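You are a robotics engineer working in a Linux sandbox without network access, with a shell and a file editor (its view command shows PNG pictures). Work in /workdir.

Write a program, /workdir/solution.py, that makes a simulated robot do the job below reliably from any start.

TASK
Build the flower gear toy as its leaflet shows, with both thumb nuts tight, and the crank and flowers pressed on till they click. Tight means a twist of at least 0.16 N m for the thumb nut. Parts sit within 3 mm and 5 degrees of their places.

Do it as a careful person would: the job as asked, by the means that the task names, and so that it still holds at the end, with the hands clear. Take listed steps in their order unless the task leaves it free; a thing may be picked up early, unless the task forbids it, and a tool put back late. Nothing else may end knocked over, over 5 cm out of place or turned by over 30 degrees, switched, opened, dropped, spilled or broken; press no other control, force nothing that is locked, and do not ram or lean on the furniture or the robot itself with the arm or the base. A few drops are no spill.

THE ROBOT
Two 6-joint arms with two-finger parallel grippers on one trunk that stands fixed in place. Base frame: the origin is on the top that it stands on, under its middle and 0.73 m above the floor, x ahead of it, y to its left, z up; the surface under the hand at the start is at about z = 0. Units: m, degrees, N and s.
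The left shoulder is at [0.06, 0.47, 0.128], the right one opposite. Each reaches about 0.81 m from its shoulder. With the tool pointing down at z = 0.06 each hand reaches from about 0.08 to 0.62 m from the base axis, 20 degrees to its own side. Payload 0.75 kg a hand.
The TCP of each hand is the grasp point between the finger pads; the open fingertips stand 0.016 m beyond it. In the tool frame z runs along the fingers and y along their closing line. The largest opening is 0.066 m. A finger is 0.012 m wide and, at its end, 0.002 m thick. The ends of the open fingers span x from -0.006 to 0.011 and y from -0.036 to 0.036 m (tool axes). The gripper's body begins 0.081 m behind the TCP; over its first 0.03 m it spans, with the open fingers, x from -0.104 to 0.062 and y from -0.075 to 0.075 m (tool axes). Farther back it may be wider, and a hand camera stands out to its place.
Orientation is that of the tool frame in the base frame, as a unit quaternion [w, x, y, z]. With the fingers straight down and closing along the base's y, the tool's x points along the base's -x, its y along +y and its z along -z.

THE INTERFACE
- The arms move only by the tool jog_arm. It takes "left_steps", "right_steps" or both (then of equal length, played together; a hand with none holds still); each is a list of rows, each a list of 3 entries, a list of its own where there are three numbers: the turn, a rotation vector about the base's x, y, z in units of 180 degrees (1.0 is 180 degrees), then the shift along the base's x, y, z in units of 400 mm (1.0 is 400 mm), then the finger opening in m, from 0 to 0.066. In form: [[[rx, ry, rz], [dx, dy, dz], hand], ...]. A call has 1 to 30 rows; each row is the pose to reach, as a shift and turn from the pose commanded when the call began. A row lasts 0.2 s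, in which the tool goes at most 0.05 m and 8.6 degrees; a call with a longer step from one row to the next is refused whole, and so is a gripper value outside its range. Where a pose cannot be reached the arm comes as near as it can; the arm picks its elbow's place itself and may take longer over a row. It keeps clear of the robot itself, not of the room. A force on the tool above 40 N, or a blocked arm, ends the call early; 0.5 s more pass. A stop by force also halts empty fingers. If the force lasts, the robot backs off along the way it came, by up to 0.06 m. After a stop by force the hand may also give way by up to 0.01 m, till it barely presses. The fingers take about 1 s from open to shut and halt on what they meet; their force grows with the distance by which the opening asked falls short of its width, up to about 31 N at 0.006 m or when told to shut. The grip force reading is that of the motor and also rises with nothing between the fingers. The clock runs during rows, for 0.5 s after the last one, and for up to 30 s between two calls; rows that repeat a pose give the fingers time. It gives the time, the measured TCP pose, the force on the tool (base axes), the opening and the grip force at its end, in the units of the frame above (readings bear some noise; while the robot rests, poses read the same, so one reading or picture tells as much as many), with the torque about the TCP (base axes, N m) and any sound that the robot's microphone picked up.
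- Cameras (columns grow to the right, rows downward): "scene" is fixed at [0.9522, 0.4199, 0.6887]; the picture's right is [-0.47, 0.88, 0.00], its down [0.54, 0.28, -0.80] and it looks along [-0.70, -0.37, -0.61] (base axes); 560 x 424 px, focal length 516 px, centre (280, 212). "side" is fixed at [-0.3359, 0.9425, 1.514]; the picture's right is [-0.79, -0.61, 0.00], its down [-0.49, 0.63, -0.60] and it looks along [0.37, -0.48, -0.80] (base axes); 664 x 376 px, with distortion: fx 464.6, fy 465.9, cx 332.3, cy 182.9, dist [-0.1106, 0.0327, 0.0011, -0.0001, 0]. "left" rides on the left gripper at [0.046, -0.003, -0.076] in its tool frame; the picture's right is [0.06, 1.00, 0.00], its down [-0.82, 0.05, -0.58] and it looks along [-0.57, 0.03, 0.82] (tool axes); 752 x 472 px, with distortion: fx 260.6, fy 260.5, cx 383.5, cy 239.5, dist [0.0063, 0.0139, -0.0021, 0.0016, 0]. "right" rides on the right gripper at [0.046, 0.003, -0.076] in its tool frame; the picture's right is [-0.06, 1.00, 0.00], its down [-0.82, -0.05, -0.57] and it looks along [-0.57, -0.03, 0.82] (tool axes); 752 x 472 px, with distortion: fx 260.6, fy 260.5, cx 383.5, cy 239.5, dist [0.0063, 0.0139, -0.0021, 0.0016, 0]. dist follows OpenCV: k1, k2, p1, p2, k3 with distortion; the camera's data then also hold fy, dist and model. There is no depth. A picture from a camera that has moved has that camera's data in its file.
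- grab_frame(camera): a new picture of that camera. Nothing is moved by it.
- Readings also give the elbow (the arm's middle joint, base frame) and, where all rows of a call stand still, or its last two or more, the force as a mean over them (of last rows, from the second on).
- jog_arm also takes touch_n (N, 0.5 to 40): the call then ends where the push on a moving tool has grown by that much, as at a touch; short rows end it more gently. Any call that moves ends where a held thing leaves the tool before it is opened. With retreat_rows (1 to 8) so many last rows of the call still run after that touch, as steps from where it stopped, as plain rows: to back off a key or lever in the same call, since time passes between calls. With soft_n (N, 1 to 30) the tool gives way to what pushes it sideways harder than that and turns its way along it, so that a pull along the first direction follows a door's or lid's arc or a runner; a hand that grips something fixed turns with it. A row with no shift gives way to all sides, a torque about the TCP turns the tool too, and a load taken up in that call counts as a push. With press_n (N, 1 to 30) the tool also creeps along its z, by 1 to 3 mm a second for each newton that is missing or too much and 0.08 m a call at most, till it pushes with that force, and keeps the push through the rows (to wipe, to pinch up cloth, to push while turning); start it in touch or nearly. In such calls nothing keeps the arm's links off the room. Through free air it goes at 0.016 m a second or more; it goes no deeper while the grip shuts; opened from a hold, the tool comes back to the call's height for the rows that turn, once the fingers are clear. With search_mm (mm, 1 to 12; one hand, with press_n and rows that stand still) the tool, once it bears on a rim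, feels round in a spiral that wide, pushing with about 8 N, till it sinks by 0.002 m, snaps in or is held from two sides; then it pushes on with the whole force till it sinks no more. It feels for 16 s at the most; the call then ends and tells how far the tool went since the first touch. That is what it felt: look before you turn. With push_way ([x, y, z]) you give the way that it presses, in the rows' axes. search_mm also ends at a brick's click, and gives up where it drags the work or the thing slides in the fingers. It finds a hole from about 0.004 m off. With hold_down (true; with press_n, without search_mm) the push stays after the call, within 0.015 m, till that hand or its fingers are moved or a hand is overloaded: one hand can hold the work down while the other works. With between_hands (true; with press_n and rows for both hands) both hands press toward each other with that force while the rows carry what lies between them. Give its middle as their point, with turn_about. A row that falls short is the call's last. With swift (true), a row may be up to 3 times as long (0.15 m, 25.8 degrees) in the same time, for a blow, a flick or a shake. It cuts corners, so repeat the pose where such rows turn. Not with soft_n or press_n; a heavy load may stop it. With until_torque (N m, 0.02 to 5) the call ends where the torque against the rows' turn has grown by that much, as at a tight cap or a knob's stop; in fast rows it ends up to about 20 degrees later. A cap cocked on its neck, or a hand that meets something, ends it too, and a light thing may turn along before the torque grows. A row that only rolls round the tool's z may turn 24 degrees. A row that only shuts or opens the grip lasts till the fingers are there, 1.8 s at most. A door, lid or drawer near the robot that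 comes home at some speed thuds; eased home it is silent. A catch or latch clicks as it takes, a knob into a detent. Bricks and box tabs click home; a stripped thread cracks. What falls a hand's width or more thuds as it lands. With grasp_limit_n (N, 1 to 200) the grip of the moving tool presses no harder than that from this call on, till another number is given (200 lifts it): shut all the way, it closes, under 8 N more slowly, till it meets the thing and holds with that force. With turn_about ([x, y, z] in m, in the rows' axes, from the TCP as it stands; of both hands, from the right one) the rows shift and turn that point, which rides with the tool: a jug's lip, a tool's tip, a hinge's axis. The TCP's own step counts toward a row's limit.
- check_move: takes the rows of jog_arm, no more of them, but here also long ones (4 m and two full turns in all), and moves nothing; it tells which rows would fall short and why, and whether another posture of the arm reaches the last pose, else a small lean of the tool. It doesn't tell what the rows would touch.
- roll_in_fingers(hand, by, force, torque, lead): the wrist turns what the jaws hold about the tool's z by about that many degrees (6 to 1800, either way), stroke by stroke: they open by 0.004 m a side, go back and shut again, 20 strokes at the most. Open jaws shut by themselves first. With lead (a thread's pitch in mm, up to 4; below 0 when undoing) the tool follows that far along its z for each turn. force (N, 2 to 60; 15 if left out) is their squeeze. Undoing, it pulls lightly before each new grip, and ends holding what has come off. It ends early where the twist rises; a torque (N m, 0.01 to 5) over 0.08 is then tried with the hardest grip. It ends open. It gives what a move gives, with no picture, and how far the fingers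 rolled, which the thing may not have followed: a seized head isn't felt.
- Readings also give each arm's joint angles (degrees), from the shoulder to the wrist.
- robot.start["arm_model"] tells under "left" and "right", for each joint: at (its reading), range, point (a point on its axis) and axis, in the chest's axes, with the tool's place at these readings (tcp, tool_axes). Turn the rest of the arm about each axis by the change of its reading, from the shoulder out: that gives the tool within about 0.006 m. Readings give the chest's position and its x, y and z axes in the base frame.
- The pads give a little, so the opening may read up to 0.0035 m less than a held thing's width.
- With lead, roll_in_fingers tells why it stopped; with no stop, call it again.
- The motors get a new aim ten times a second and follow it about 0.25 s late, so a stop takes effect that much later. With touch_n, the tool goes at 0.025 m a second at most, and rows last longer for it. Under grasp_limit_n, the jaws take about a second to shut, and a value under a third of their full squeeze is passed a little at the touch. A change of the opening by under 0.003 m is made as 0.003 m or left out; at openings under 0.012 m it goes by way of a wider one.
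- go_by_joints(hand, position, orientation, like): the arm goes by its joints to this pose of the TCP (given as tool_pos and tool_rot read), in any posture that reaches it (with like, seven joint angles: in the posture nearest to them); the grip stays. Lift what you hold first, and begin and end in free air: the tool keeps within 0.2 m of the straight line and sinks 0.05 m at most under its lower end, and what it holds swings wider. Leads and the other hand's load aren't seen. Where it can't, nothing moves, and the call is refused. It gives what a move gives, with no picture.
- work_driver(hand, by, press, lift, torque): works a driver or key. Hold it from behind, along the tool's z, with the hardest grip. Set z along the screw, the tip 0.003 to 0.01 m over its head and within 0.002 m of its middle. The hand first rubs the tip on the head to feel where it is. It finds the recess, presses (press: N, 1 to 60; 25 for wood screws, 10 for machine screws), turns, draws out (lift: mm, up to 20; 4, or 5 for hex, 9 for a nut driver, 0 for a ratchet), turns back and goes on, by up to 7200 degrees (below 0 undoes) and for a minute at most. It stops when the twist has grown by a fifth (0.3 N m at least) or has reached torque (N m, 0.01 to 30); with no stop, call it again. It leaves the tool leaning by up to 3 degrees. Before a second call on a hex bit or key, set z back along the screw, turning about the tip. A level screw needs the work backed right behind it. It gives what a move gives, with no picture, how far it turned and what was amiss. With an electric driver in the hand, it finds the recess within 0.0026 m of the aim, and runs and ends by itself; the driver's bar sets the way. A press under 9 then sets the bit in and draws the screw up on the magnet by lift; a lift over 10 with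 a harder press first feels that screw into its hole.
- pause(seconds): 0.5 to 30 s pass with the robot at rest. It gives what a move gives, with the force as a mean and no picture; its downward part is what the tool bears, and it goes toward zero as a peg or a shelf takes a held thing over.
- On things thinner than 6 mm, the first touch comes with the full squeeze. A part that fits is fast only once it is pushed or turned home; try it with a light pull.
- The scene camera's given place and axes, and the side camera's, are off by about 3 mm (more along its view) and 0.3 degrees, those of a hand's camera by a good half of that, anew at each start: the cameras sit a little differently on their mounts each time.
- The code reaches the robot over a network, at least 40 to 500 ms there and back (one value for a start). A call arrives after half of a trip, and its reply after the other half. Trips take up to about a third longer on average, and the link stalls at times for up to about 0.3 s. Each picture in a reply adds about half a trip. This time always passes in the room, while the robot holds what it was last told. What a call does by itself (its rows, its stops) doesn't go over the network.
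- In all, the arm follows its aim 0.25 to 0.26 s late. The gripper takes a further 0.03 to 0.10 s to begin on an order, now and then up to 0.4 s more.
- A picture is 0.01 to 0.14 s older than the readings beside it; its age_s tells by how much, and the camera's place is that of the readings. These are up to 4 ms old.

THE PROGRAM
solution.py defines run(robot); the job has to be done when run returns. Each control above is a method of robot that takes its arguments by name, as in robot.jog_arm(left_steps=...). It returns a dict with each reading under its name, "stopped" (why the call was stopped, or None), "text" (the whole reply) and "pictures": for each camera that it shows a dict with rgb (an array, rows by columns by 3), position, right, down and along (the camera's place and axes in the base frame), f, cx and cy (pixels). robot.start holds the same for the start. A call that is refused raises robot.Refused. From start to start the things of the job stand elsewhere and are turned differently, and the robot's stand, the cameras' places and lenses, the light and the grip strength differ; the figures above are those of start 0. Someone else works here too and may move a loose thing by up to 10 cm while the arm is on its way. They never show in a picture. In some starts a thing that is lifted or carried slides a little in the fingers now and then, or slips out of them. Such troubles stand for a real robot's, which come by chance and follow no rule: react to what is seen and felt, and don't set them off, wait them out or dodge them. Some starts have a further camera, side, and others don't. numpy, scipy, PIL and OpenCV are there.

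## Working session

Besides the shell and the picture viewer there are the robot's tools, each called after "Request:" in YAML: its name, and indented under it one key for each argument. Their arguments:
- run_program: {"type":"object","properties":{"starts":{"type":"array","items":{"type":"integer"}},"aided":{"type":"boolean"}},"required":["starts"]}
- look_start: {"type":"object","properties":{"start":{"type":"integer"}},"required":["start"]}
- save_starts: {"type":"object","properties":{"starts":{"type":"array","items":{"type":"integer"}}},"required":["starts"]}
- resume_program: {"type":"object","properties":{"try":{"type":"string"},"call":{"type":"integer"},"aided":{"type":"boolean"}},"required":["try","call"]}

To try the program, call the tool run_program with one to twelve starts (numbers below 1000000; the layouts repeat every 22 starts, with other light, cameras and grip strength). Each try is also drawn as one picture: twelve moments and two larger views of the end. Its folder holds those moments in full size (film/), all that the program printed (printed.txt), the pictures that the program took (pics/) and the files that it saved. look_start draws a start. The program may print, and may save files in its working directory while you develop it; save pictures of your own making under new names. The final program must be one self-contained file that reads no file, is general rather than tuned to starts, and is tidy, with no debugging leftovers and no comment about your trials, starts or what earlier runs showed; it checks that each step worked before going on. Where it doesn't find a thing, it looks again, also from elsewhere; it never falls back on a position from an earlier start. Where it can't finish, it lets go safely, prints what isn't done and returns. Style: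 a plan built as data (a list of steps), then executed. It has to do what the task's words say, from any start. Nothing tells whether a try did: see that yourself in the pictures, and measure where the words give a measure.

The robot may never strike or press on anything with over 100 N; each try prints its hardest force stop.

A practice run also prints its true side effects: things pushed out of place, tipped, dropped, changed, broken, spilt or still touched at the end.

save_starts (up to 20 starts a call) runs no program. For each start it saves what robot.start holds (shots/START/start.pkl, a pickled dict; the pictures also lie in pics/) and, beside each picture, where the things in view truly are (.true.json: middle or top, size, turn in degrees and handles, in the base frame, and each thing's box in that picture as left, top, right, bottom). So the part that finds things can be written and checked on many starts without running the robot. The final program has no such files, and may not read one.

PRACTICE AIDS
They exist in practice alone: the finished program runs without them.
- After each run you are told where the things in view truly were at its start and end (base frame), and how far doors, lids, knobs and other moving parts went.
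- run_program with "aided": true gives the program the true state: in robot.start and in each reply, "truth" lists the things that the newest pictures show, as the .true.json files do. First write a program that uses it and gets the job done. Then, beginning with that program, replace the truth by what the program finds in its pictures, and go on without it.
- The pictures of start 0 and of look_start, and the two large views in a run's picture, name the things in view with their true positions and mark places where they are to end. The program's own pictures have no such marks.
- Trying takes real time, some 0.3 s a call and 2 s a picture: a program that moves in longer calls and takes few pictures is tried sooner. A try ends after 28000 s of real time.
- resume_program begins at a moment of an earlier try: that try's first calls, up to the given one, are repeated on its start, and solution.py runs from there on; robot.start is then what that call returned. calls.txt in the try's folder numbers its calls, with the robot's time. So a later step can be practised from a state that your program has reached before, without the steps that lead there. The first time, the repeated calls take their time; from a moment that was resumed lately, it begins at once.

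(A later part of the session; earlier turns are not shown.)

```bash
cd /workdir; cat src/f_arm.py src/g_parts.py
```

```text
from e_survey import *


# ---------------------------------------------------------------- moving an arm

SAG = np.array([0, -0.15, -0.09, 0, -0.8, 0]) * DEG
STICK, STICK_BY_LOAD = np.array([[0.1, 0.17, 0.42, 0.15, 0.2, 0.2], [0, 0.08, 0, 0, 0, 0]]) * DEG
STIFFNESS = np.array([43.0, 265.0, 380.0, 78.0, 37.0, 10.4]) * 1000
OPEN = 66.0


def read_pose(reply, hand):
    w, x, y, z = reply[hand + "_tool_rot"]
    return pose(np.array(reply[hand + "_tool_pos"]) * 1000, Rotation.from_quat([x, y, z, w]).as_matrix())


def read_joints(reply, hand):
    """The joint angles, sharpened by the tool's reading."""
    joints = np.delete(reply[hand + "_joint angles"], 2) * DEG
    tool, points, lines = forward(hand, joints)
    trust = 1 / np.r_[[0.08] * 3, [0.04 * DEG] * 3, [0.035 * DEG] * 6]
    rows = np.r_[jacobian(tool[:3, 3], points, lines), np.eye(6)] * trust[:, None]
    return joints + np.linalg.lstsq(rows, np.r_[twist_between(tool, read_pose(reply, hand)), np.zeros(6)] * trust,
                                    rcond=None)[0]


def sag(hand, joints):
    return SAG * gravity_load(*forward(hand, joints))


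def sticking(hand, joints):
    return STICK + STICK_BY_LOAD * np.abs(gravity_load(*forward(hand, joints)))


class Arm:
    """One arm. It keeps track of its aim, which leads the soft joints by their sag and their sticking."""

    def __init__(self, robot, hand, survey):
        self.robot, self.hand, self.survey = robot, hand, survey
        self.grip, self.clicked = OPEN, False
        self.take(robot.start)
        self.aim = self.joints.copy()
        self.seats = []

    def take(self, reply):
        self.reply = reply
        self.joints = read_joints(reply, self.hand)
        self.width = reply[self.hand + "_width"] * 1000
        self.clicked |= any(sound in str(reply.get("heard")) for sound in ("snap", "click"))

    @property
    def tool(self):
        return self.survey.tool(self.hand, self.joints)

    def joints_for(self, tool):
        return self.survey.joints_for(self.hand, tool)

    def send(self, aims, grip=None, swing=8.3, **options):
        """Plays aims (joint angles), one a row. Gives why it was stopped, or None."""
        self.grip = self.grip if grip is None else float(np.clip(grip, 0, OPEN))
        aims = [row for last, aim in zip([self.aim] + aims, aims) for row in joint_path(self.hand, last, aim, 48.0, swing)]
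        for first in range(0, len(aims), 30):
            start, part = forward(self.hand, self.aim)[0], aims[first:first + 30]
            twists = [twist_between(start, forward(self.hand, aim)[0]) for aim in part]
            rows = [[list(twist[3:] / np.pi), list(twist[:3] / 400), self.grip / 1000] for twist in twists]
            self.take(self.robot.jog_arm(**{self.hand + "_steps": rows}, **options))
            self.aim = part[-1]
            if self.reply["stopped"]:
                self.aim = self.joints + sag(self.hand, self.joints)
                return self.reply["stopped"]
        return None

    def reset_aim(self):
        """Sets the aim outright, where a call has left it unknown."""
        self.aim = self.joints + sag(self.hand, self.joints)
        aim = forward(self.hand, self.aim)[0]
        x, y, z, w = Rotation.from_matrix(aim[:3, :3]).as_quat()
        self.take(self.robot.go_by_joints(hand=self.hand, position=list(aim[:3, 3] / 1000), orientation=[w, x, y, z],
                                          like=list(np.insert(self.aim, 2, 0) / DEG)))

    def follow(self, path, grip=None, rest=1, **options):
        """Leads the joints along a path of readings."""
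        last, aims = self.joints, []
        lead = self.aim - last - sag(self.hand, last)
        for joints in path:
            most = sticking(self.hand, joints)
            lead, last = np.clip(lead + 3 * (joints - last), -most, most), joints
            aims.append(joints + sag(self.hand, joints) + lead)
        return self.send(aims + aims[-1:] * rest, grip, **options)

    def bear(self, point, force):
        """Winds the joints' springs so as to push plumb down on a point. Their friction takes up about 6 N."""
        _, points, lines = forward(self.hand, self.joints + self.survey.offsets(self.hand))
        lead = -force * jacobian(point, points, lines)[2] / STIFFNESS
        return self.send([self.joints + sag(self.hand, self.joints) + lead] * 3)

    @property
    def rolled(self):
        """The last joint's angle, counted clockwise as seen along the tool."""
        return -SIDE[self.hand] * self.joints[5]

    def roll(self, angle, pace=22.0, **options):
        """Turns the last joint alone to this angle, by pace degrees a row. Gives why it was stopped, or None."""
        return self.send([np.r_[self.aim[:5], -SIDE[self.hand] * angle]], swing=pace, **options)

    def relax(self, grip=None):
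        """Lets the joints' springs go slack where the arm stands."""
        self.send([self.joints + sag(self.hand, self.joints)], grip)

    @property
    def twist(self):
        """The torque with which the tool turns clockwise."""
        return float(-self.tool[:3, 2] @ self.reply[self.hand + "_moment"])

    def look(self):
        picture = self.robot.grab_frame(camera=self.hand)["pictures"][self.hand]
        camera, seat = reported_pose(picture), CAMERA_SEAT[self.hand]
        self.seats.append(twist_between(seat, inverse(read_pose(self.reply, self.hand)) @ camera))
        self.joints = backward(self.hand, camera @ inverse(nudged(seat, np.mean(self.seats, 0))))
        return View(self.hand, picture, self.joints, self.width)


def joint_path(hand, start, end, stride=40.0, swing=7.0):
    """Steps straight through the joints' space, none too long for a row."""
    count = 1
    while True:
        path = [start + (end - start) * k / count for k in range(count + 1)]
        tools = [forward(hand, joints)[0] for joints in path]
        twists = np.array([twist_between(a, b) for a, b in zip(tools, tools[1:])])
        over = max(np.linalg.norm(twists[:, :3], axis=1).max() / stride, np.linalg.norm(twists[:, 3:], axis=1).max() / (swing * DEG))
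        if over <= 1:
            return path[1:]
        count = max(count + 1, int(count * over))
from f_arm import *
from scipy import ndimage
from scipy.spatial import ConvexHull


# ---------------------------------------------------------------- finding the parts

# Bands of hue (from, to) with their least saturation, and whether the colour may burn out to white.
TINTS = {"red": ([(-5, 13, 0.42)], False), "pink": ([(-40, -5, 0.09)], True), "green": ([(90, 150, 0.18)], False),
         "blue": ([(205, 232, 0.3)], False), "yellow": ([(43, 68, 0.22), (37, 62, 0.58)], True)}


def table_white(view, survey):
    """The colour of the bare table, scaled to a green of one; None if too little of it is in view."""
    grid = np.stack(np.meshgrid(np.arange(120, 440, 8.0), np.arange(-520, 520, 8.0), [0.0]), -1).reshape(-1, 3)
    hidden = view.blind.copy()
    for name in survey.known:
        view.paint(hidden, placed(survey.frame(name), SCENERY[name].corners[0] * [1.06, 1.25, 1]))
    grid = grid[view.shows(grid, hidden)]
    if len(grid) < 100:
        return None
    colours = sampled(view.rgb, view.pixels(grid)[None])[0] + 1.0
    return np.median(colours / colours[:, 1:2], 0)


def tinted(view, tint, white, with_glare=False):
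    """The mask of the pixels that have this tint."""
    if not view.masks:
        hue, saturation, value = cv2.split(cv2.cvtColor(np.float32(view.rgb / white / 255), cv2.COLOR_RGB2HSV))
        for name, (bands, _) in TINTS.items():
            mask = np.any([((hue - low) % 360 < high - low) & (saturation > least) for low, high, least in bands], 0)
            mask = (mask & (value > 0.16) & (view.blind == 0)).astype(np.uint8)
            view.masks[name] = cv2.morphologyEx(mask, cv2.MORPH_OPEN, np.ones((2, 2)))
    if with_glare and TINTS[tint][1]:
        return view.masks[tint] | ((view.rgb.min(2) > 205) & (view.blind == 0))
    return view.masks[tint]


def clearance(points, solids, enough=15.0):
    """The least distance of the points from the table and the solids, counted up to enough; below 0 inside."""
    least = min(points[:, 2].min(), enough)
    for shape, frame in solids:
        local, margin = placed(inverse(frame), points), max(least, 0)
        local = local[((local > shape.low - margin) & (local < shape.high + margin)).all(1)]
        if len(local):
            least = min(least, -shape.depths(local).max())
    return float(least)


def part_edges(view, shape, frame, reach, screens=()):
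    """Matches the edges of a shape that no screen (shape, frame) hides. Gives the match and the shape's points."""
    points, ways, outer = shape.edges(placed(inverse(frame), view.eye))
    world = placed(frame, points)
    for other, place in screens:
        if len(world):
            into = inverse(place)
            clear = other.first_hit(placed(into, view.eye), placed(into, world)) > 0.99
            points, ways, outer, world = points[clear], ways[clear], outer[clear], world[clear]
    edges = Edges(view, view.rgb, world, ways @ frame[:3, :3].T, reach, least=5.0)
    edges.outer = outer
    return edges, points


def belief(frame, about, spreads):
    """The information on a frame that may shift and turn by these spreads at another frame, in that one's axes."""
    carry = np.kron(np.eye(2), about[:3, :3].T)
    carry[:3, 3:] = -about[:3, :3].T @ cross_matrix(about[:3, 3] - frame[:3, 3])
    return carry.T @ np.diag(1 / np.square(spreads)) @ carry


def refine(shape, frame, views, reach, screens=(), prior=np.diag([0.01] * 3 + [4.0] * 3)):
    """Fits a shape's edges in the pictures, from a pose near the right one."""
    start = frame
    for reach in shrinking(reach):
        matches = [part_edges(view, shape, frame, reach, screens) for view in views]
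        for _ in range(3):
            information, pull = prior.copy(), prior @ twist_between(frame, start)
            for edges, points in matches:
                gaps, slope, at = edges.misfit(placed(frame, points))
                rows = twist_slope(slope, at, frame[:3, 3])
                weights = np.minimum(edges.strength / 25, 1) * np.where(edges.outer, 1, 0.5)
                weighted = rows.T * robust_weights(gaps, reach / 2.5) * weights[edges.found]
                information += weighted @ rows
                pull += weighted @ gaps
            frame = nudged(frame, np.linalg.solve(information, pull))
    return frame


def agreement(shape, frame, views, screens=()):
    """The share of a shape's edges that the pictures show in their places."""
    matched = total = 0.0
    for view in views:
        edges, _ = part_edges(view, shape, frame, 2, screens)
        weights = np.where(edges.outer, 1, 0.5)
        matched += (weights * edges.found * np.exp(-0.5 * (edges.offsets / 0.6) ** 2) * np.minimum(edges.strength / 15, 1)).sum()
        total += (weights * edges.open).sum()
    return matched / (total + 10)


def coloured_spots(views, masks, xs, ys):
    """Places where the pictures agree on a coloured patch, the best first."""
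    grid = np.stack(np.meshgrid(np.arange(*xs, 4.0), np.arange(*ys, 4.0), [10.0, 20.0, 30.0], indexing="ij"), -1)
    hits, seen = np.zeros((2,) + grid.shape[:3])
    for view, mask in zip(views, masks):
        at = view.pixels(grid.reshape(len(grid), -1, 3))
        weight = (200 / np.linalg.norm(grid - view.eye, axis=-1)) ** 2
        hits += weight * sampled(mask, at, cv2.INTER_NEAREST).reshape(weight.shape)
        seen += weight * (sampled(view.blind, at, cv2.INTER_NEAREST, 1) == 0).reshape(weight.shape)
    votes = ndimage.uniform_filter(hits / (seen + 0.15), (5, 5, 1))
    peaks = (votes == ndimage.maximum_filter(votes, (9, 9, 5))) & (votes > 0.18)
    return list(grid[peaks][np.argsort(-votes[peaks])])


def patch_at(view, mask, spot, radius):
    """The outline (pixels) of the coloured patch at a spot, and which of its corners are its own."""
    sight = turn_onto(Z, unit(spot - view.eye))
    near, core = np.zeros((2,) + mask.shape, np.uint8)
    view.paint(near, spot + lifted(circle(radius + 12), 0) @ sight.T)
    view.paint(core, spot + lifted(circle(0.6 * radius), 0) @ sight.T)
    count, labels = cv2.connectedComponents(mask & near)
    sizes = np.bincount(labels[core > 0], minlength=count + 1)[1:]
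    if sizes.max() < 15:
        return np.zeros((0, 2)), np.zeros(0, bool)
    patch = np.isin(labels, 1 + np.flatnonzero(sizes > 0.15 * sizes.max()))
    hull = cv2.convexHull(np.argwhere(patch)[:, ::-1].astype(np.int32))[:, 0]
    return hull, cv2.dilate(view.blind | (1 - near), np.ones((5, 5)))[hull[:, 1], hull[:, 0]] == 0


def tangent_planes(views, masks, spot, radius):
    """Planes through the eyes that touch the coloured patch: outward normals, and distances from the spot."""
    planes = [np.zeros((0, 4))]
    for view, mask in zip(views, masks):
        hull, own = patch_at(view, mask, spot, radius)
        if len(hull):
            sight, ways = turn_onto(Z, unit(spot - view.eye)), circle(1.0, corners=12)
            rays = view.rays(hull) @ sight
            reach = rays[:, :2] / rays[:, 2:] @ ways.T
            normals = (unit(np.c_[ways, -reach.max(0)]) @ sight.T)[own[reach.argmax(0)]]
            planes.append(np.c_[normals, normals @ (view.eye - spot)])
    return np.concatenate(planes)


def attitudes(count, spins):
    """Turns that point z evenly all round, upright first, each with these spins about z."""
    heights = np.linspace(1, -1, count)
    azimuths = np.arange(count) * np.pi * (3 - np.sqrt(5))
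    return Rotation.from_euler("ZYZ", [(azimuth, np.arccos(height), spin - azimuth)
                                       for azimuth, height in zip(azimuths, heights) for spin in spins]).as_matrix()


def coloured_hull(shape):
    points = np.concatenate([corners for corners, white in zip(shape.corners, shape.white) if not white])
    return points[ConvexHull(points).vertices]


def likely_poses(kind, planes, spot, floors, count=5):
    """Poses of a part that fit the patch's tangent planes and reach down to one of the floors (heights)."""
    shape, normals = kind.shape, planes[:, :3]
    points = coloured_hull(shape) - shape.middle
    turns = attitudes(240, np.arange(0, 2 * np.pi / kind.folds - 1e-6, 20 * DEG))
    left = planes[:, 3] - np.concatenate([(normals @ some @ points.T).max(2) for some in np.array_split(turns, 12)])
    weights = np.ones_like(left)
    for _ in range(5):
        weighted = normals.T * weights[:, None]
        shifts = np.linalg.solve(weighted @ normals + 0.01 * np.eye(3), weighted @ left[..., None])[..., 0]
        misses = left - shifts @ normals.T
        weights = 1 / (1 + (misses / np.where(misses < 0, 1.0, 2.0)) ** 2)
    lowest = spot[2] + shifts[:, 2] + (turns[:, 2] @ (kind.bulk.points - shape.middle).T).min(1)
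    costs = (np.log1p(misses ** 2) * np.where(misses < 0, 0.6, 1)).sum(1)
    costs += 4 * np.log1p(np.abs(lowest[:, None] - floors).min(1) ** 2 / 9)
    poses, best = [], 0
    while len(poses) < count:
        poses.append(pose(spot + shifts[best] - turns[best] @ shape.middle, turns[best]))
        alike = turns[:, :, 2] @ turns[best, :, 2] > np.cos(24 * DEG)
        costs[alike & ((turns[:, :, 0] @ turns[best, :, 0] > 0.7) | (kind.folds > 1))] = np.inf
        best = np.argmin(costs)
    return poses


def best_spin(kind, frame, views, screens):
    spins = np.arange(6 if kind.folds > 1 else 1) * 2 * np.pi / kind.folds / 6
    return max((frame @ flat_pose(0, 0, spin) for spin in spins), key=lambda spun: agreement(kind.shape, spun, views, screens))


def merit(kind, frame, views, planes, spot, solids):
    """How well a pose explains the pictures: by the edges, by the patch's outline, and by resting on something."""
    misses = planes[:, 3] - ((placed(frame, coloured_hull(kind.shape)) - spot) @ planes[:, :3].T).max(0)
    outline = np.mean(1 / (1 + (misses / np.where(misses < 0, 3.0, 2.0)) ** 2))
    gap = clearance(placed(frame, np.r_[kind.shape.points, kind.shape.edge_points]), solids)
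    return agreement(kind.shape, frame, views, solids) * outline ** 0.5 / (1 + (max(abs(gap) - 1.5, 0) / 5) ** 2)


def recognise(kind, views, masks, spot, floors, solids):
    """The best pose of a part at a spot, with its merit."""
    planes = tangent_planes(views, masks, spot, kind.shape.radius)
    results = [(0.0, None)]
    for frame in likely_poses(kind, planes, spot, floors) if len(planes) >= 10 else ():
        frame = refine(kind.shape, best_spin(kind, frame, views[:2], solids), views[:3], 4, solids)
        frame = refine(kind.shape, best_spin(kind, frame, views[:2], solids), views, 3, solids)
        results.append((merit(kind, frame, views, planes, spot, solids), frame))
    return max(results, key=lambda result: result[0])


def find_leaflet(views, solids):
    """The leaflet's pose (the middle of its foot, z up its face), by the brightness within its rim."""
    wide, lean = LEAFLET_SIZE[0] / 2, pose(axes=turn(-X * LEAFLET_LEAN))
    foot = np.arange(10 - wide, wide, 20)[:, None] * X
    rising = np.arange(10, 130, 12)[:, None] * lean[:3, 2]
    inner, outer = (np.r_[foot + beside, rising + half * X, rising - half * X]
                    for beside, half in ((4 * lean[:3, 2], wide - 4), (-4 * Y, wide + 4)))
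    best = flat_pose(480, 0, -90 * DEG)
    for spans in ((0, 81, 12 * DEG), (210, 3, 0), (12, 6, 2 * DEG)):
        axes = [np.arange(-span, span + step / 2, step) for span, step in zip(spans, (3, 3, 0.5 * DEG))]
        frames = best @ np.array([flat_pose(*guess) for guess in np.stack(np.meshgrid(*axes), -1).reshape(-1, 3)])
        points = np.r_[inner, outer] @ frames[:, :3, :3].transpose(0, 2, 1) + frames[:, None, :3, 3]
        contrast = np.zeros(len(frames))
        for view in views:
            hidden, at = view.blind.copy(), view.pixels(points)
            for shape, frame in solids:
                view.paint(hidden, placed(frame, shape.corners[0]))
            shown = sampled(cv2.dilate(hidden, np.ones((5, 5))), at, cv2.INTER_NEAREST, 1) == 0
            inside, outside = np.split(np.where(shown, np.log(sampled(view.rgb, at).min(2) + 10.0), np.nan), 2, 1)
            contrast += np.nansum(np.clip(inside - outside, -0.3, 0.3), 1)
        best = frames[np.argmax(contrast)]
    return best @ lean
```

```bash
cd /workdir; cat src/h_bench.py src/i_plan.py
```

```text
from g_parts import *


# ---------------------------------------------------------------- what stands on the table

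class Trouble(Exception):
    """Something that was tried did not work."""


class Part:
    """A part of the toy. Its pose is kept in the frame of the fixture that it sits in, if any."""

    def __init__(self, survey, name, kind, tint=None):
        self.survey, self.name, self.kind, self.tint = survey, name, kind, tint
        self.anchor = self.local = None
        self.fast, self.failed = False, []

    def put(self, local, anchor=None):
        self.local, self.anchor = local, anchor

    def leave(self, frame):
        self.put(*self.survey.pinned(frame, ("gear board", "flower board")))

    @property
    def frame(self):
        return self.survey.frame(self.anchor) @ self.local if self.anchor else self.local

    @property
    def middle(self):
        return placed(self.frame, self.kind.shape.middle)


class Bench:
    """The fixtures and parts as last seen."""

    def __init__(self):
        self.survey = Survey()
        kinds = ([(f"{colour} axle", AXLE, None) for colour in HOLES] + [(f"{colour} gear", GEARS[colour], colour) for colour in HOLES]
                 + [(f"{colour} flower", FLOWER, colour) for colour in HOLES if colour != "green"]
                 + [(f"{side} nut", NUT, "yellow") for side in POSTS]
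                 + [("crank", CRANK, "green"), ("sign", SIGN, None), ("strip", STRIP, None)])
        self.parts = {name: Part(self.survey, name, kind, tint) for name, kind, tint in kinds}
        self.others = {"robot": (ROBOT_FEET, np.eye(4))}
        self.whites = {hand: [] for hand in SIDE}

    def seen_parts(self, *but):
        return [part for part in self.parts.values() if part.local is not None and part not in but]

    def fixtures(self):
        return [(SCENERY[name], self.survey.frame(name)) for name in sorted(self.survey.known - {"strip"})]

    def solids(self, *but):
        return self.fixtures() + list(self.others.values()) + [(part.kind.bulk, part.frame) for part in self.seen_parts(*but)]

    def near(self, place, reach, *but):
        return [(shape, frame) for shape, frame in self.solids(*but) if -shape.depths(placed(inverse(frame), [place]))[0] < reach]

    def floors(self, place, reach):
        """The heights of the table and of the flat tops within reach of a place."""
        return [0.0] + [FIXTURES[name].top for name in self.survey.known
                        if (np.abs(placed(inverse(self.survey.frame(name)), place)[:2]) < np.array(FIXTURES[name].size) / 2 + reach).all()]

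    def masks(self, views, tint, with_glare=False):
        """The patches of this tint that no known part accounts for."""
        masks = []
        for view in views:
            taken = np.zeros_like(view.blind)
            for part in self.seen_parts():
                for corners in part.kind.bulk.corners if part.tint == tint else ():
                    view.paint(taken, placed(part.frame, corners))
            white = np.median(self.whites[view.hand] or [np.ones(3)], 0)
            masks.append(tinted(view, tint, white, with_glare) & (1 - cv2.dilate(taken, np.ones((3, 3)))))
        return masks

    def identify(self, parts, views, spot):
        """Which of these parts (of one tint) lies at a spot: the merit, the part and its pose."""
        around = spot + lifted(circle(12, corners=4), 0)
        views = sorted((view for view in views if view.shows(around).all()), key=lambda view: length(view.eye - spot))[:4]
        if len(views) < 2:
            return 0.0, None, None
        masks, floors, solids = self.masks(views, parts[0].tint, True), self.floors(spot, 20), self.near(spot, 50)
        kinds = {id(part.kind): part for part in reversed(parts)}
        results = [(*recognise(part.kind, views, masks, spot, floors, solids), part) for part in kinds.values()]
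        worth, frame, part = max(results, key=lambda result: result[0])
        return worth, part, frame


# ---------------------------------------------------------------- a hand at work

CRUISE = 150.0


def parked(hand):
    return pose((230, 340 * SIDE[hand], 210), hanging(0))


class Hand(Arm):
    def __init__(self, robot, hand, bench):
        super().__init__(robot, hand, bench.survey)
        self.bench = bench
        self.held = self.in_hand = self.leg = None

    def take(self, reply):
        super().take(reply)
        self.carry()

    def carry(self):
        if getattr(self, "held", None):
            self.held.put(self.tool @ self.in_hand)

    def look(self, strain=1.0):
        """A picture, placed by the fixtures in it."""
        view = super().look()
        self.survey.advance(view, strain)
        self.survey.hide_fingers(view)
        self.carry()
        covered = np.zeros_like(view.blind)
        for part in self.bench.seen_parts():
            for corners in part.kind.bulk.corners if part.anchor != "strip" else ():
                view.paint(covered, placed(part.frame, corners))
        blind = view.blind | cv2.dilate(covered, np.ones((7, 7)))
        view.fits = self.survey.locate(view, sorted(self.survey.known), blind)
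        if view.fits.get("base") is False:
            self.survey.doubt("base", 3.0, 1 * DEG)
            view.fits.update(self.survey.locate(view, ["base"], blind))
            log("  base again", view.fits)  #dbg
        self.carry()
        log("  look", self.robot.n - 1, {n[:6]: ok for n, ok in view.fits.items()}, round(getattr(view, "surprise", -1), 1))  #dbg
        return view

    def line(self, end, step=30.0, start=None):
        """The joints' path along a straight line of the tool, or None where it can't be reached."""
        start = self.tool if start is None else start
        twist = twist_between(start, end)
        count = int(max(length(twist[:3]) / step, length(twist[3:]) / (6 * DEG))) + 1
        path = [self.joints_for(nudged(start, twist * (k + 1) / count)) for k in range(count)]
        return path if all((margins(joints) > -3 * DEG).all() for joints in path) else None

    def slide(self, *stations, step=5.0, grip=None):
        """Goes through these poses in straight lines."""
        lines = [self.line(end, step, start) for start, end in zip((self.tool,) + stations, stations)]
        if not all(lines):
            raise Trouble("a place is out of reach")
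        self.move(sum(lines, []), grip)

    def move(self, path, grip=None):
        stopped = self.follow(path, grip)
        if stopped:
            self.reset_aim()
            raise Trouble(f"the {self.hand} arm was stopped: {stopped}")

    def dip(self, end, beyond):
        """Goes down to a pose, and beyond it by the shoulder alone, so that what is met is not scraped sideways."""
        path = self.line(end, 2.0)
        if not path:
            raise Trouble("a place is out of reach")
        lever = length((end[:3, 3] - shoulder_of(self.hand))[:2])
        self.move(path + [path[-1] + np.eye(6)[1] * depth / lever for depth in np.arange(beyond, 0, -1.7)[::-1]])

    def body(self, width):
        """Points of the hand and of what it holds, in the tool's axes."""
        points = hand_points(width)
        return np.r_[points, placed(self.in_hand, self.held.kind.bulk.points)] if self.held else points

    def overhead(self, tool):
        """The tool's pose as near to the cruising height as its reach allows."""
        inward = unit((shoulder_of(self.hand) - tool[:3, 3]) * [1, 1, 0])
        for rise in np.linspace(max(CRUISE - tool[2, 3], 0), 0, 5):
            for back in np.linspace(0, 0.6 * rise, 4):
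                above = shifted(tool, rise * Z + back * inward)
                if (margins(self.joints_for(above)) > 4 * DEG).all():
                    return above
        return tool

    def routes(self, end):
        """Paths of the joints to a pose: straight if that is short, up and across, or by way of a drawn-in posture."""
        twist = twist_between(self.tool, end)
        if length(twist[:3]) < 130 and length(twist[3:]) < 50 * DEG and self.line(end):
            yield self.line(end)
        above = self.overhead(end)
        up, down = self.line(self.overhead(self.tool)), self.line(end, start=above)
        if up and down:
            first, last, home = up[-1], self.joints_for(above), self.joints_for(parked(self.hand))
            drawn_in = [np.r_[joints[0], home[1:5], joints[5]] for joints in (first, last)]
            for stops in ([last], [drawn_in[0], last], [drawn_in[1], last], drawn_in + [last],
                          [drawn_in[0], np.r_[last[0], home[1:5], first[5]], drawn_in[1], last]):
                yield up + [joints for a, b in zip([first] + stops, stops) for joints in joint_path(self.hand, a, b)] + down

    def travel(self, end, grip=None):
        """Goes to a pose by the first route that is free."""
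        solids, body = self.bench.solids(self.held), self.body(max(self.width, grip or 0))

        def room(joints):
            return clearance(placed(self.survey.tool(self.hand, joints), body), solids)

        needed = min(10.0, room(self.joints) - 1, clearance(placed(end, body), solids) - 1)
        for path in self.routes(end):
            if all(room(a + share * (b - a)) > needed for a, b in zip([self.joints] + path, path) for share in (0.5, 1)):
                return self.move(path, grip)
        raise Trouble("there is no free way to a place")

    def squeeze(self, grip, **options):
        self.send([self.aim], grip, **options)

    def study(self, view, part, spreads, reach, about=None):
        """The part's pose by one more picture, from the known one, and how well the picture agrees with it."""
        screens = self.bench.near(part.middle, 50, part)
        prior = belief(part.frame, pose(part.middle) if about is None else about, spreads)
        frame = refine(part.kind.shape, part.frame, [view], reach, screens, prior)
        return frame, agreement(part.kind.shape, frame, [view], screens)
from h_bench import *


# ---------------------------------------------------------------- choosing grips, and places to change them

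Grip = namedtuple("Grip", "tool hold cost")
Leg = namedtuple("Leg", "hand grip start end opening outcome")
PITCHES = np.r_[np.arange(-170, 181, 10), 45, -45, 135, -135] * DEG
STEEPEST, BACK_OFF = 57 * DEG, 30.0
SPARE_PLACES = ((165, 0), (150, 190), (150, -190), (310, 290), (310, -320))


def spins(count):
    return np.array([flat_pose(0, 0, k * 2 * np.pi / count) for k in range(count)])


def backed(tool, distance=BACK_OFF):
    return shifted(tool, -distance * tool[:3, 2])


def grips_of(kind, known={}):
    """The poses of the tool, in the part's frame, at which only the pads touch the part."""
    if id(kind) not in known:
        known[id(kind)] = []
        for rank, hold in enumerate(kind.holds):
            points = hand_points(hold.width + 2)
            for line in hold.lines if hold.width < OPEN - 5 else ():
                for pitch in PITCHES:
                    axes = hanging(line - np.pi / 2, pitch)
                    tool = pose(hold.centre - axes @ (hold.across, 0, PAD[2] - hold.reach), axes)
                    if all(kind.shape.depths(placed(backed(tool, back), points)).max() < -0.3 for back in (0, 8, 16)):
                        known[id(kind)].append(Grip(tool, hold, 0.5 * rank))
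    return known[id(kind)]


def ease(hand, offsets, tools, leaning):
    """A cost for each of many poses of the tool: for its lean, and for joints near their ends; infinite out of reach."""
    tilts = np.arccos(np.clip(-tools[..., 2, 2], -1, 1))
    costs, fair = np.full(tilts.shape, np.inf), (tilts < STEEPEST) & (np.abs(tools[..., 2, 1]) < 0.6)
    there = tools[fair]
    before, above = there.copy(), there.copy()
    before[:, :3, 3] -= BACK_OFF * there[:, :3, 2]
    above[:, 2, 3] += BACK_OFF
    joints = backward(hand, np.array([there, before, above])) - offsets
    spare = margins(joints).min(0) / DEG
    cost = (np.square(np.maximum(16 - spare, 0) / 12).sum(1) + 0.15 * joints[0, :, 5] ** 2 + 3 * there[:, 2, 1] ** 2
            + leaning * (tilts[fair] / (30 * DEG)) ** 2)
    costs[fair] = np.where((spare > 1).all(1), cost, np.inf)
    return costs


class Planner:
    """Finds the cheapest chain of carries that brings a part to one of its goal poses."""

    def __init__(self, bench, part, goals, fitters, leaning, leg_cost):
        self.bench, self.part, self.kind, self.leg_cost = bench, part, part.kind, leg_cost
        self.grips, self.solids = grips_of(part.kind), bench.solids(part)
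        self.goals, self.fitters, self.leaning = goals, fitters, leaning

    def resting(self, place, axes):
        return pose(np.r_[(place - axes @ self.kind.shape.middle)[:2], place[2] - (self.kind.shape.points @ axes[2]).min()], axes)

    def spare_places(self):
        """Free level places near the handy ones."""
        radius = self.kind.shape.radius + 12
        disc = lifted(np.r_[circle(radius, corners=16), circle(radius * 0.6, corners=12), circle(radius * 0.25, corners=4)], 0)
        shifts = sorted(((x, y, 0) for x in range(-75, 76, 15) for y in range(-105, 106, 15)), key=length)
        for handy in SPARE_PLACES:
            for place in np.array(shifts, float) + np.r_[handy, 0]:
                place[2] = max(self.bench.floors(place, -radius))
                if place[2] <= BOARD_TOP and clearance(disc + place + 5 * Z, self.solids) > 4.5 and not any(
                        length((part.middle - place)[:2]) < radius + part.kind.shape.radius + 10
                        for part in self.bench.seen_parts(self.part) if part.kind is not STRIP):
                    yield place
                    break

    def stops(self):
        """Ways to lay the part down: the poses to let go at, the poses that it may then be taken from."""
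        headings = spins(12)[:, :3, :3]
        for place in self.spare_places():
            if self.kind.steady is not None:
                standing = [self.resting(place, axes) for axes in spins(24)[:, :3, :3]]
                leaning = [self.resting(place, axes @ turn(X * tilt)) for axes in headings
                           for tilt in (self.kind.steady, -self.kind.steady) if tilt]
                yield standing + leaning, standing
            for rest in self.kind.rests:
                for axes in headings:
                    lying = self.resting(place, axes @ turn(X * rest)) @ spins(2 - self.kind.folds % 2)
                    yield lying, lying

    def table(self, frames, leaning=1.0, hands=SIDE):
        """The costs by pose of the part, hand and grip."""
        tools = np.array(frames)[:, None] @ np.array([grip.tool for grip in self.grips])
        return np.stack([ease(hand, self.bench.survey.offsets(hand), tools, leaning) + (0 if hand in hands else np.inf)
                         for hand in SIDE], 1)

    def room(self, hand, tool, width, gaps):
        """The widest opening at which the hand has room at this pose, and a cost for how little that is."""
        _, joints, _ = forward(hand, backward(hand, tool))
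        forearm = joints[2] + np.linspace(0, 1, 8)[:, None] * (joints[4] - joints[2])
        if clearance(forearm, self.solids, 50) < 45:
            return width, np.inf
        results = []
        for gap in gaps:
            points = hand_points(min(width + 2 * gap, OPEN))
            points = np.concatenate([placed(at, points) for at in (tool, backed(tool, 10), backed(tool), shifted(tool, 20 * Z))])
            free = clearance(points, self.solids, 5.0)
            cost = 0.15 * max(4 - free, 0) ** 2 + 2 * max(1.2 - free, 0) ** 2 + 0.3 * (gaps[0] - gap)
            results.append((cost if free > -0.3 else np.inf, min(width + 2 * gap, OPEN)))
            if free >= 3:
                break
        return min(results)[::-1]

    def chain(self, stops, limit=np.inf):
        """The first carry of the cheapest chain by way of these stops."""
        takes = [self.part.frame @ spins(self.kind.folds)] + [taken for _, taken in stops]
        leaves = [left for left, _ in stops] + [self.goals]
        frames = [np.concatenate(group) for group in (takes, leaves)]
        taken_from, left_at = (np.repeat(np.arange(len(group)) + first, [len(poses) for poses in group])
                               for group, first in ((takes, 0), (leaves, 1)))
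        costs = [self.table(frames[0]) + [grip.cost for grip in self.grips] + self.leg_cost,
                 np.concatenate([self.table(left) for left in leaves[:-1]] + [self.table(self.goals, self.leaning, self.fitters)])]
        across = self.goals[:, None, :3, :3] @ np.array([grip.tool[:3, 1] for grip in self.grips])[..., None]
        costs[1][-len(self.goals):] += 1.5 * (across[..., 0] @ self.bench.survey.frame("base")[:3, 1])[:, None] ** 4
        tools = frames[0][taken_from == 0][:, None] @ np.array([grip.tool for grip in self.grips])
        for tool in self.part.failed:
            alike = (np.abs(tools - tool)[..., :3, :3].max((2, 3)) < 0.3) & (np.abs(tools - tool)[..., :3, 3].max(2) < 8)
            costs[0][taken_from == 0] += 3.0 * alike[:, None]
        openings = {}
        for _ in range(1500):
            picks, places = (np.minimum.reduceat(cost, np.flatnonzero(np.diff(np.r_[-1, stop]))) for cost, stop
                             in zip(costs, (taken_from, left_at)))
            to_go = np.r_[np.full(len(picks), np.inf), 0]
            for _ in range(4):
                to_go[:-1] = (picks + (places + to_go[1:, None, None]).min(0)).min((1, 2))
            if to_go[0] >= limit:
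                return None
            onward, stop, steps = places + to_go[1:, None, None], 0, []
            while stop < len(picks):
                hand, grip = np.unravel_index(np.argmin(picks[stop] + onward.min(0)), picks.shape[1:])
                following = 1 + np.argmin(onward[:, hand, grip])
                for end, (stops_of, here) in enumerate(((taken_from, stop), (left_at, following))):
                    steps.append((end, np.argmin(np.where(stops_of == here, costs[end][:, hand, grip], np.inf)), hand, grip))
                stop = following
            unchecked = [step for step in steps if step not in openings]
            for end, row, hand, grip in unchecked:
                openings[end, row, hand, grip], cost = self.room(list(SIDE)[hand], frames[end][row] @ self.grips[grip].tool,
                                                                 self.grips[grip].hold.width, (4.0, 2.5) if end else (6.5, 4.5, 3.0))
                costs[end][row, hand, grip] += cost
            if not unchecked:
                (_, start, hand, grip), (_, end, _, _) = steps[:2]
                log("  plan %.1f" % to_go[0], len(steps) // 2, "legs, checks", len(openings))  #dbg
                outcome = None if len(steps) == 2 else takes[left_at[end]][0]
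                return Leg(list(SIDE)[hand], self.grips[grip], frames[0][start], frames[1][end],
                           (openings[steps[0]], openings[steps[1]]), outcome)
        return None

    def first_leg(self):
        return self.chain([], 2 * self.leg_cost) or self.chain(list(self.stops()))
```

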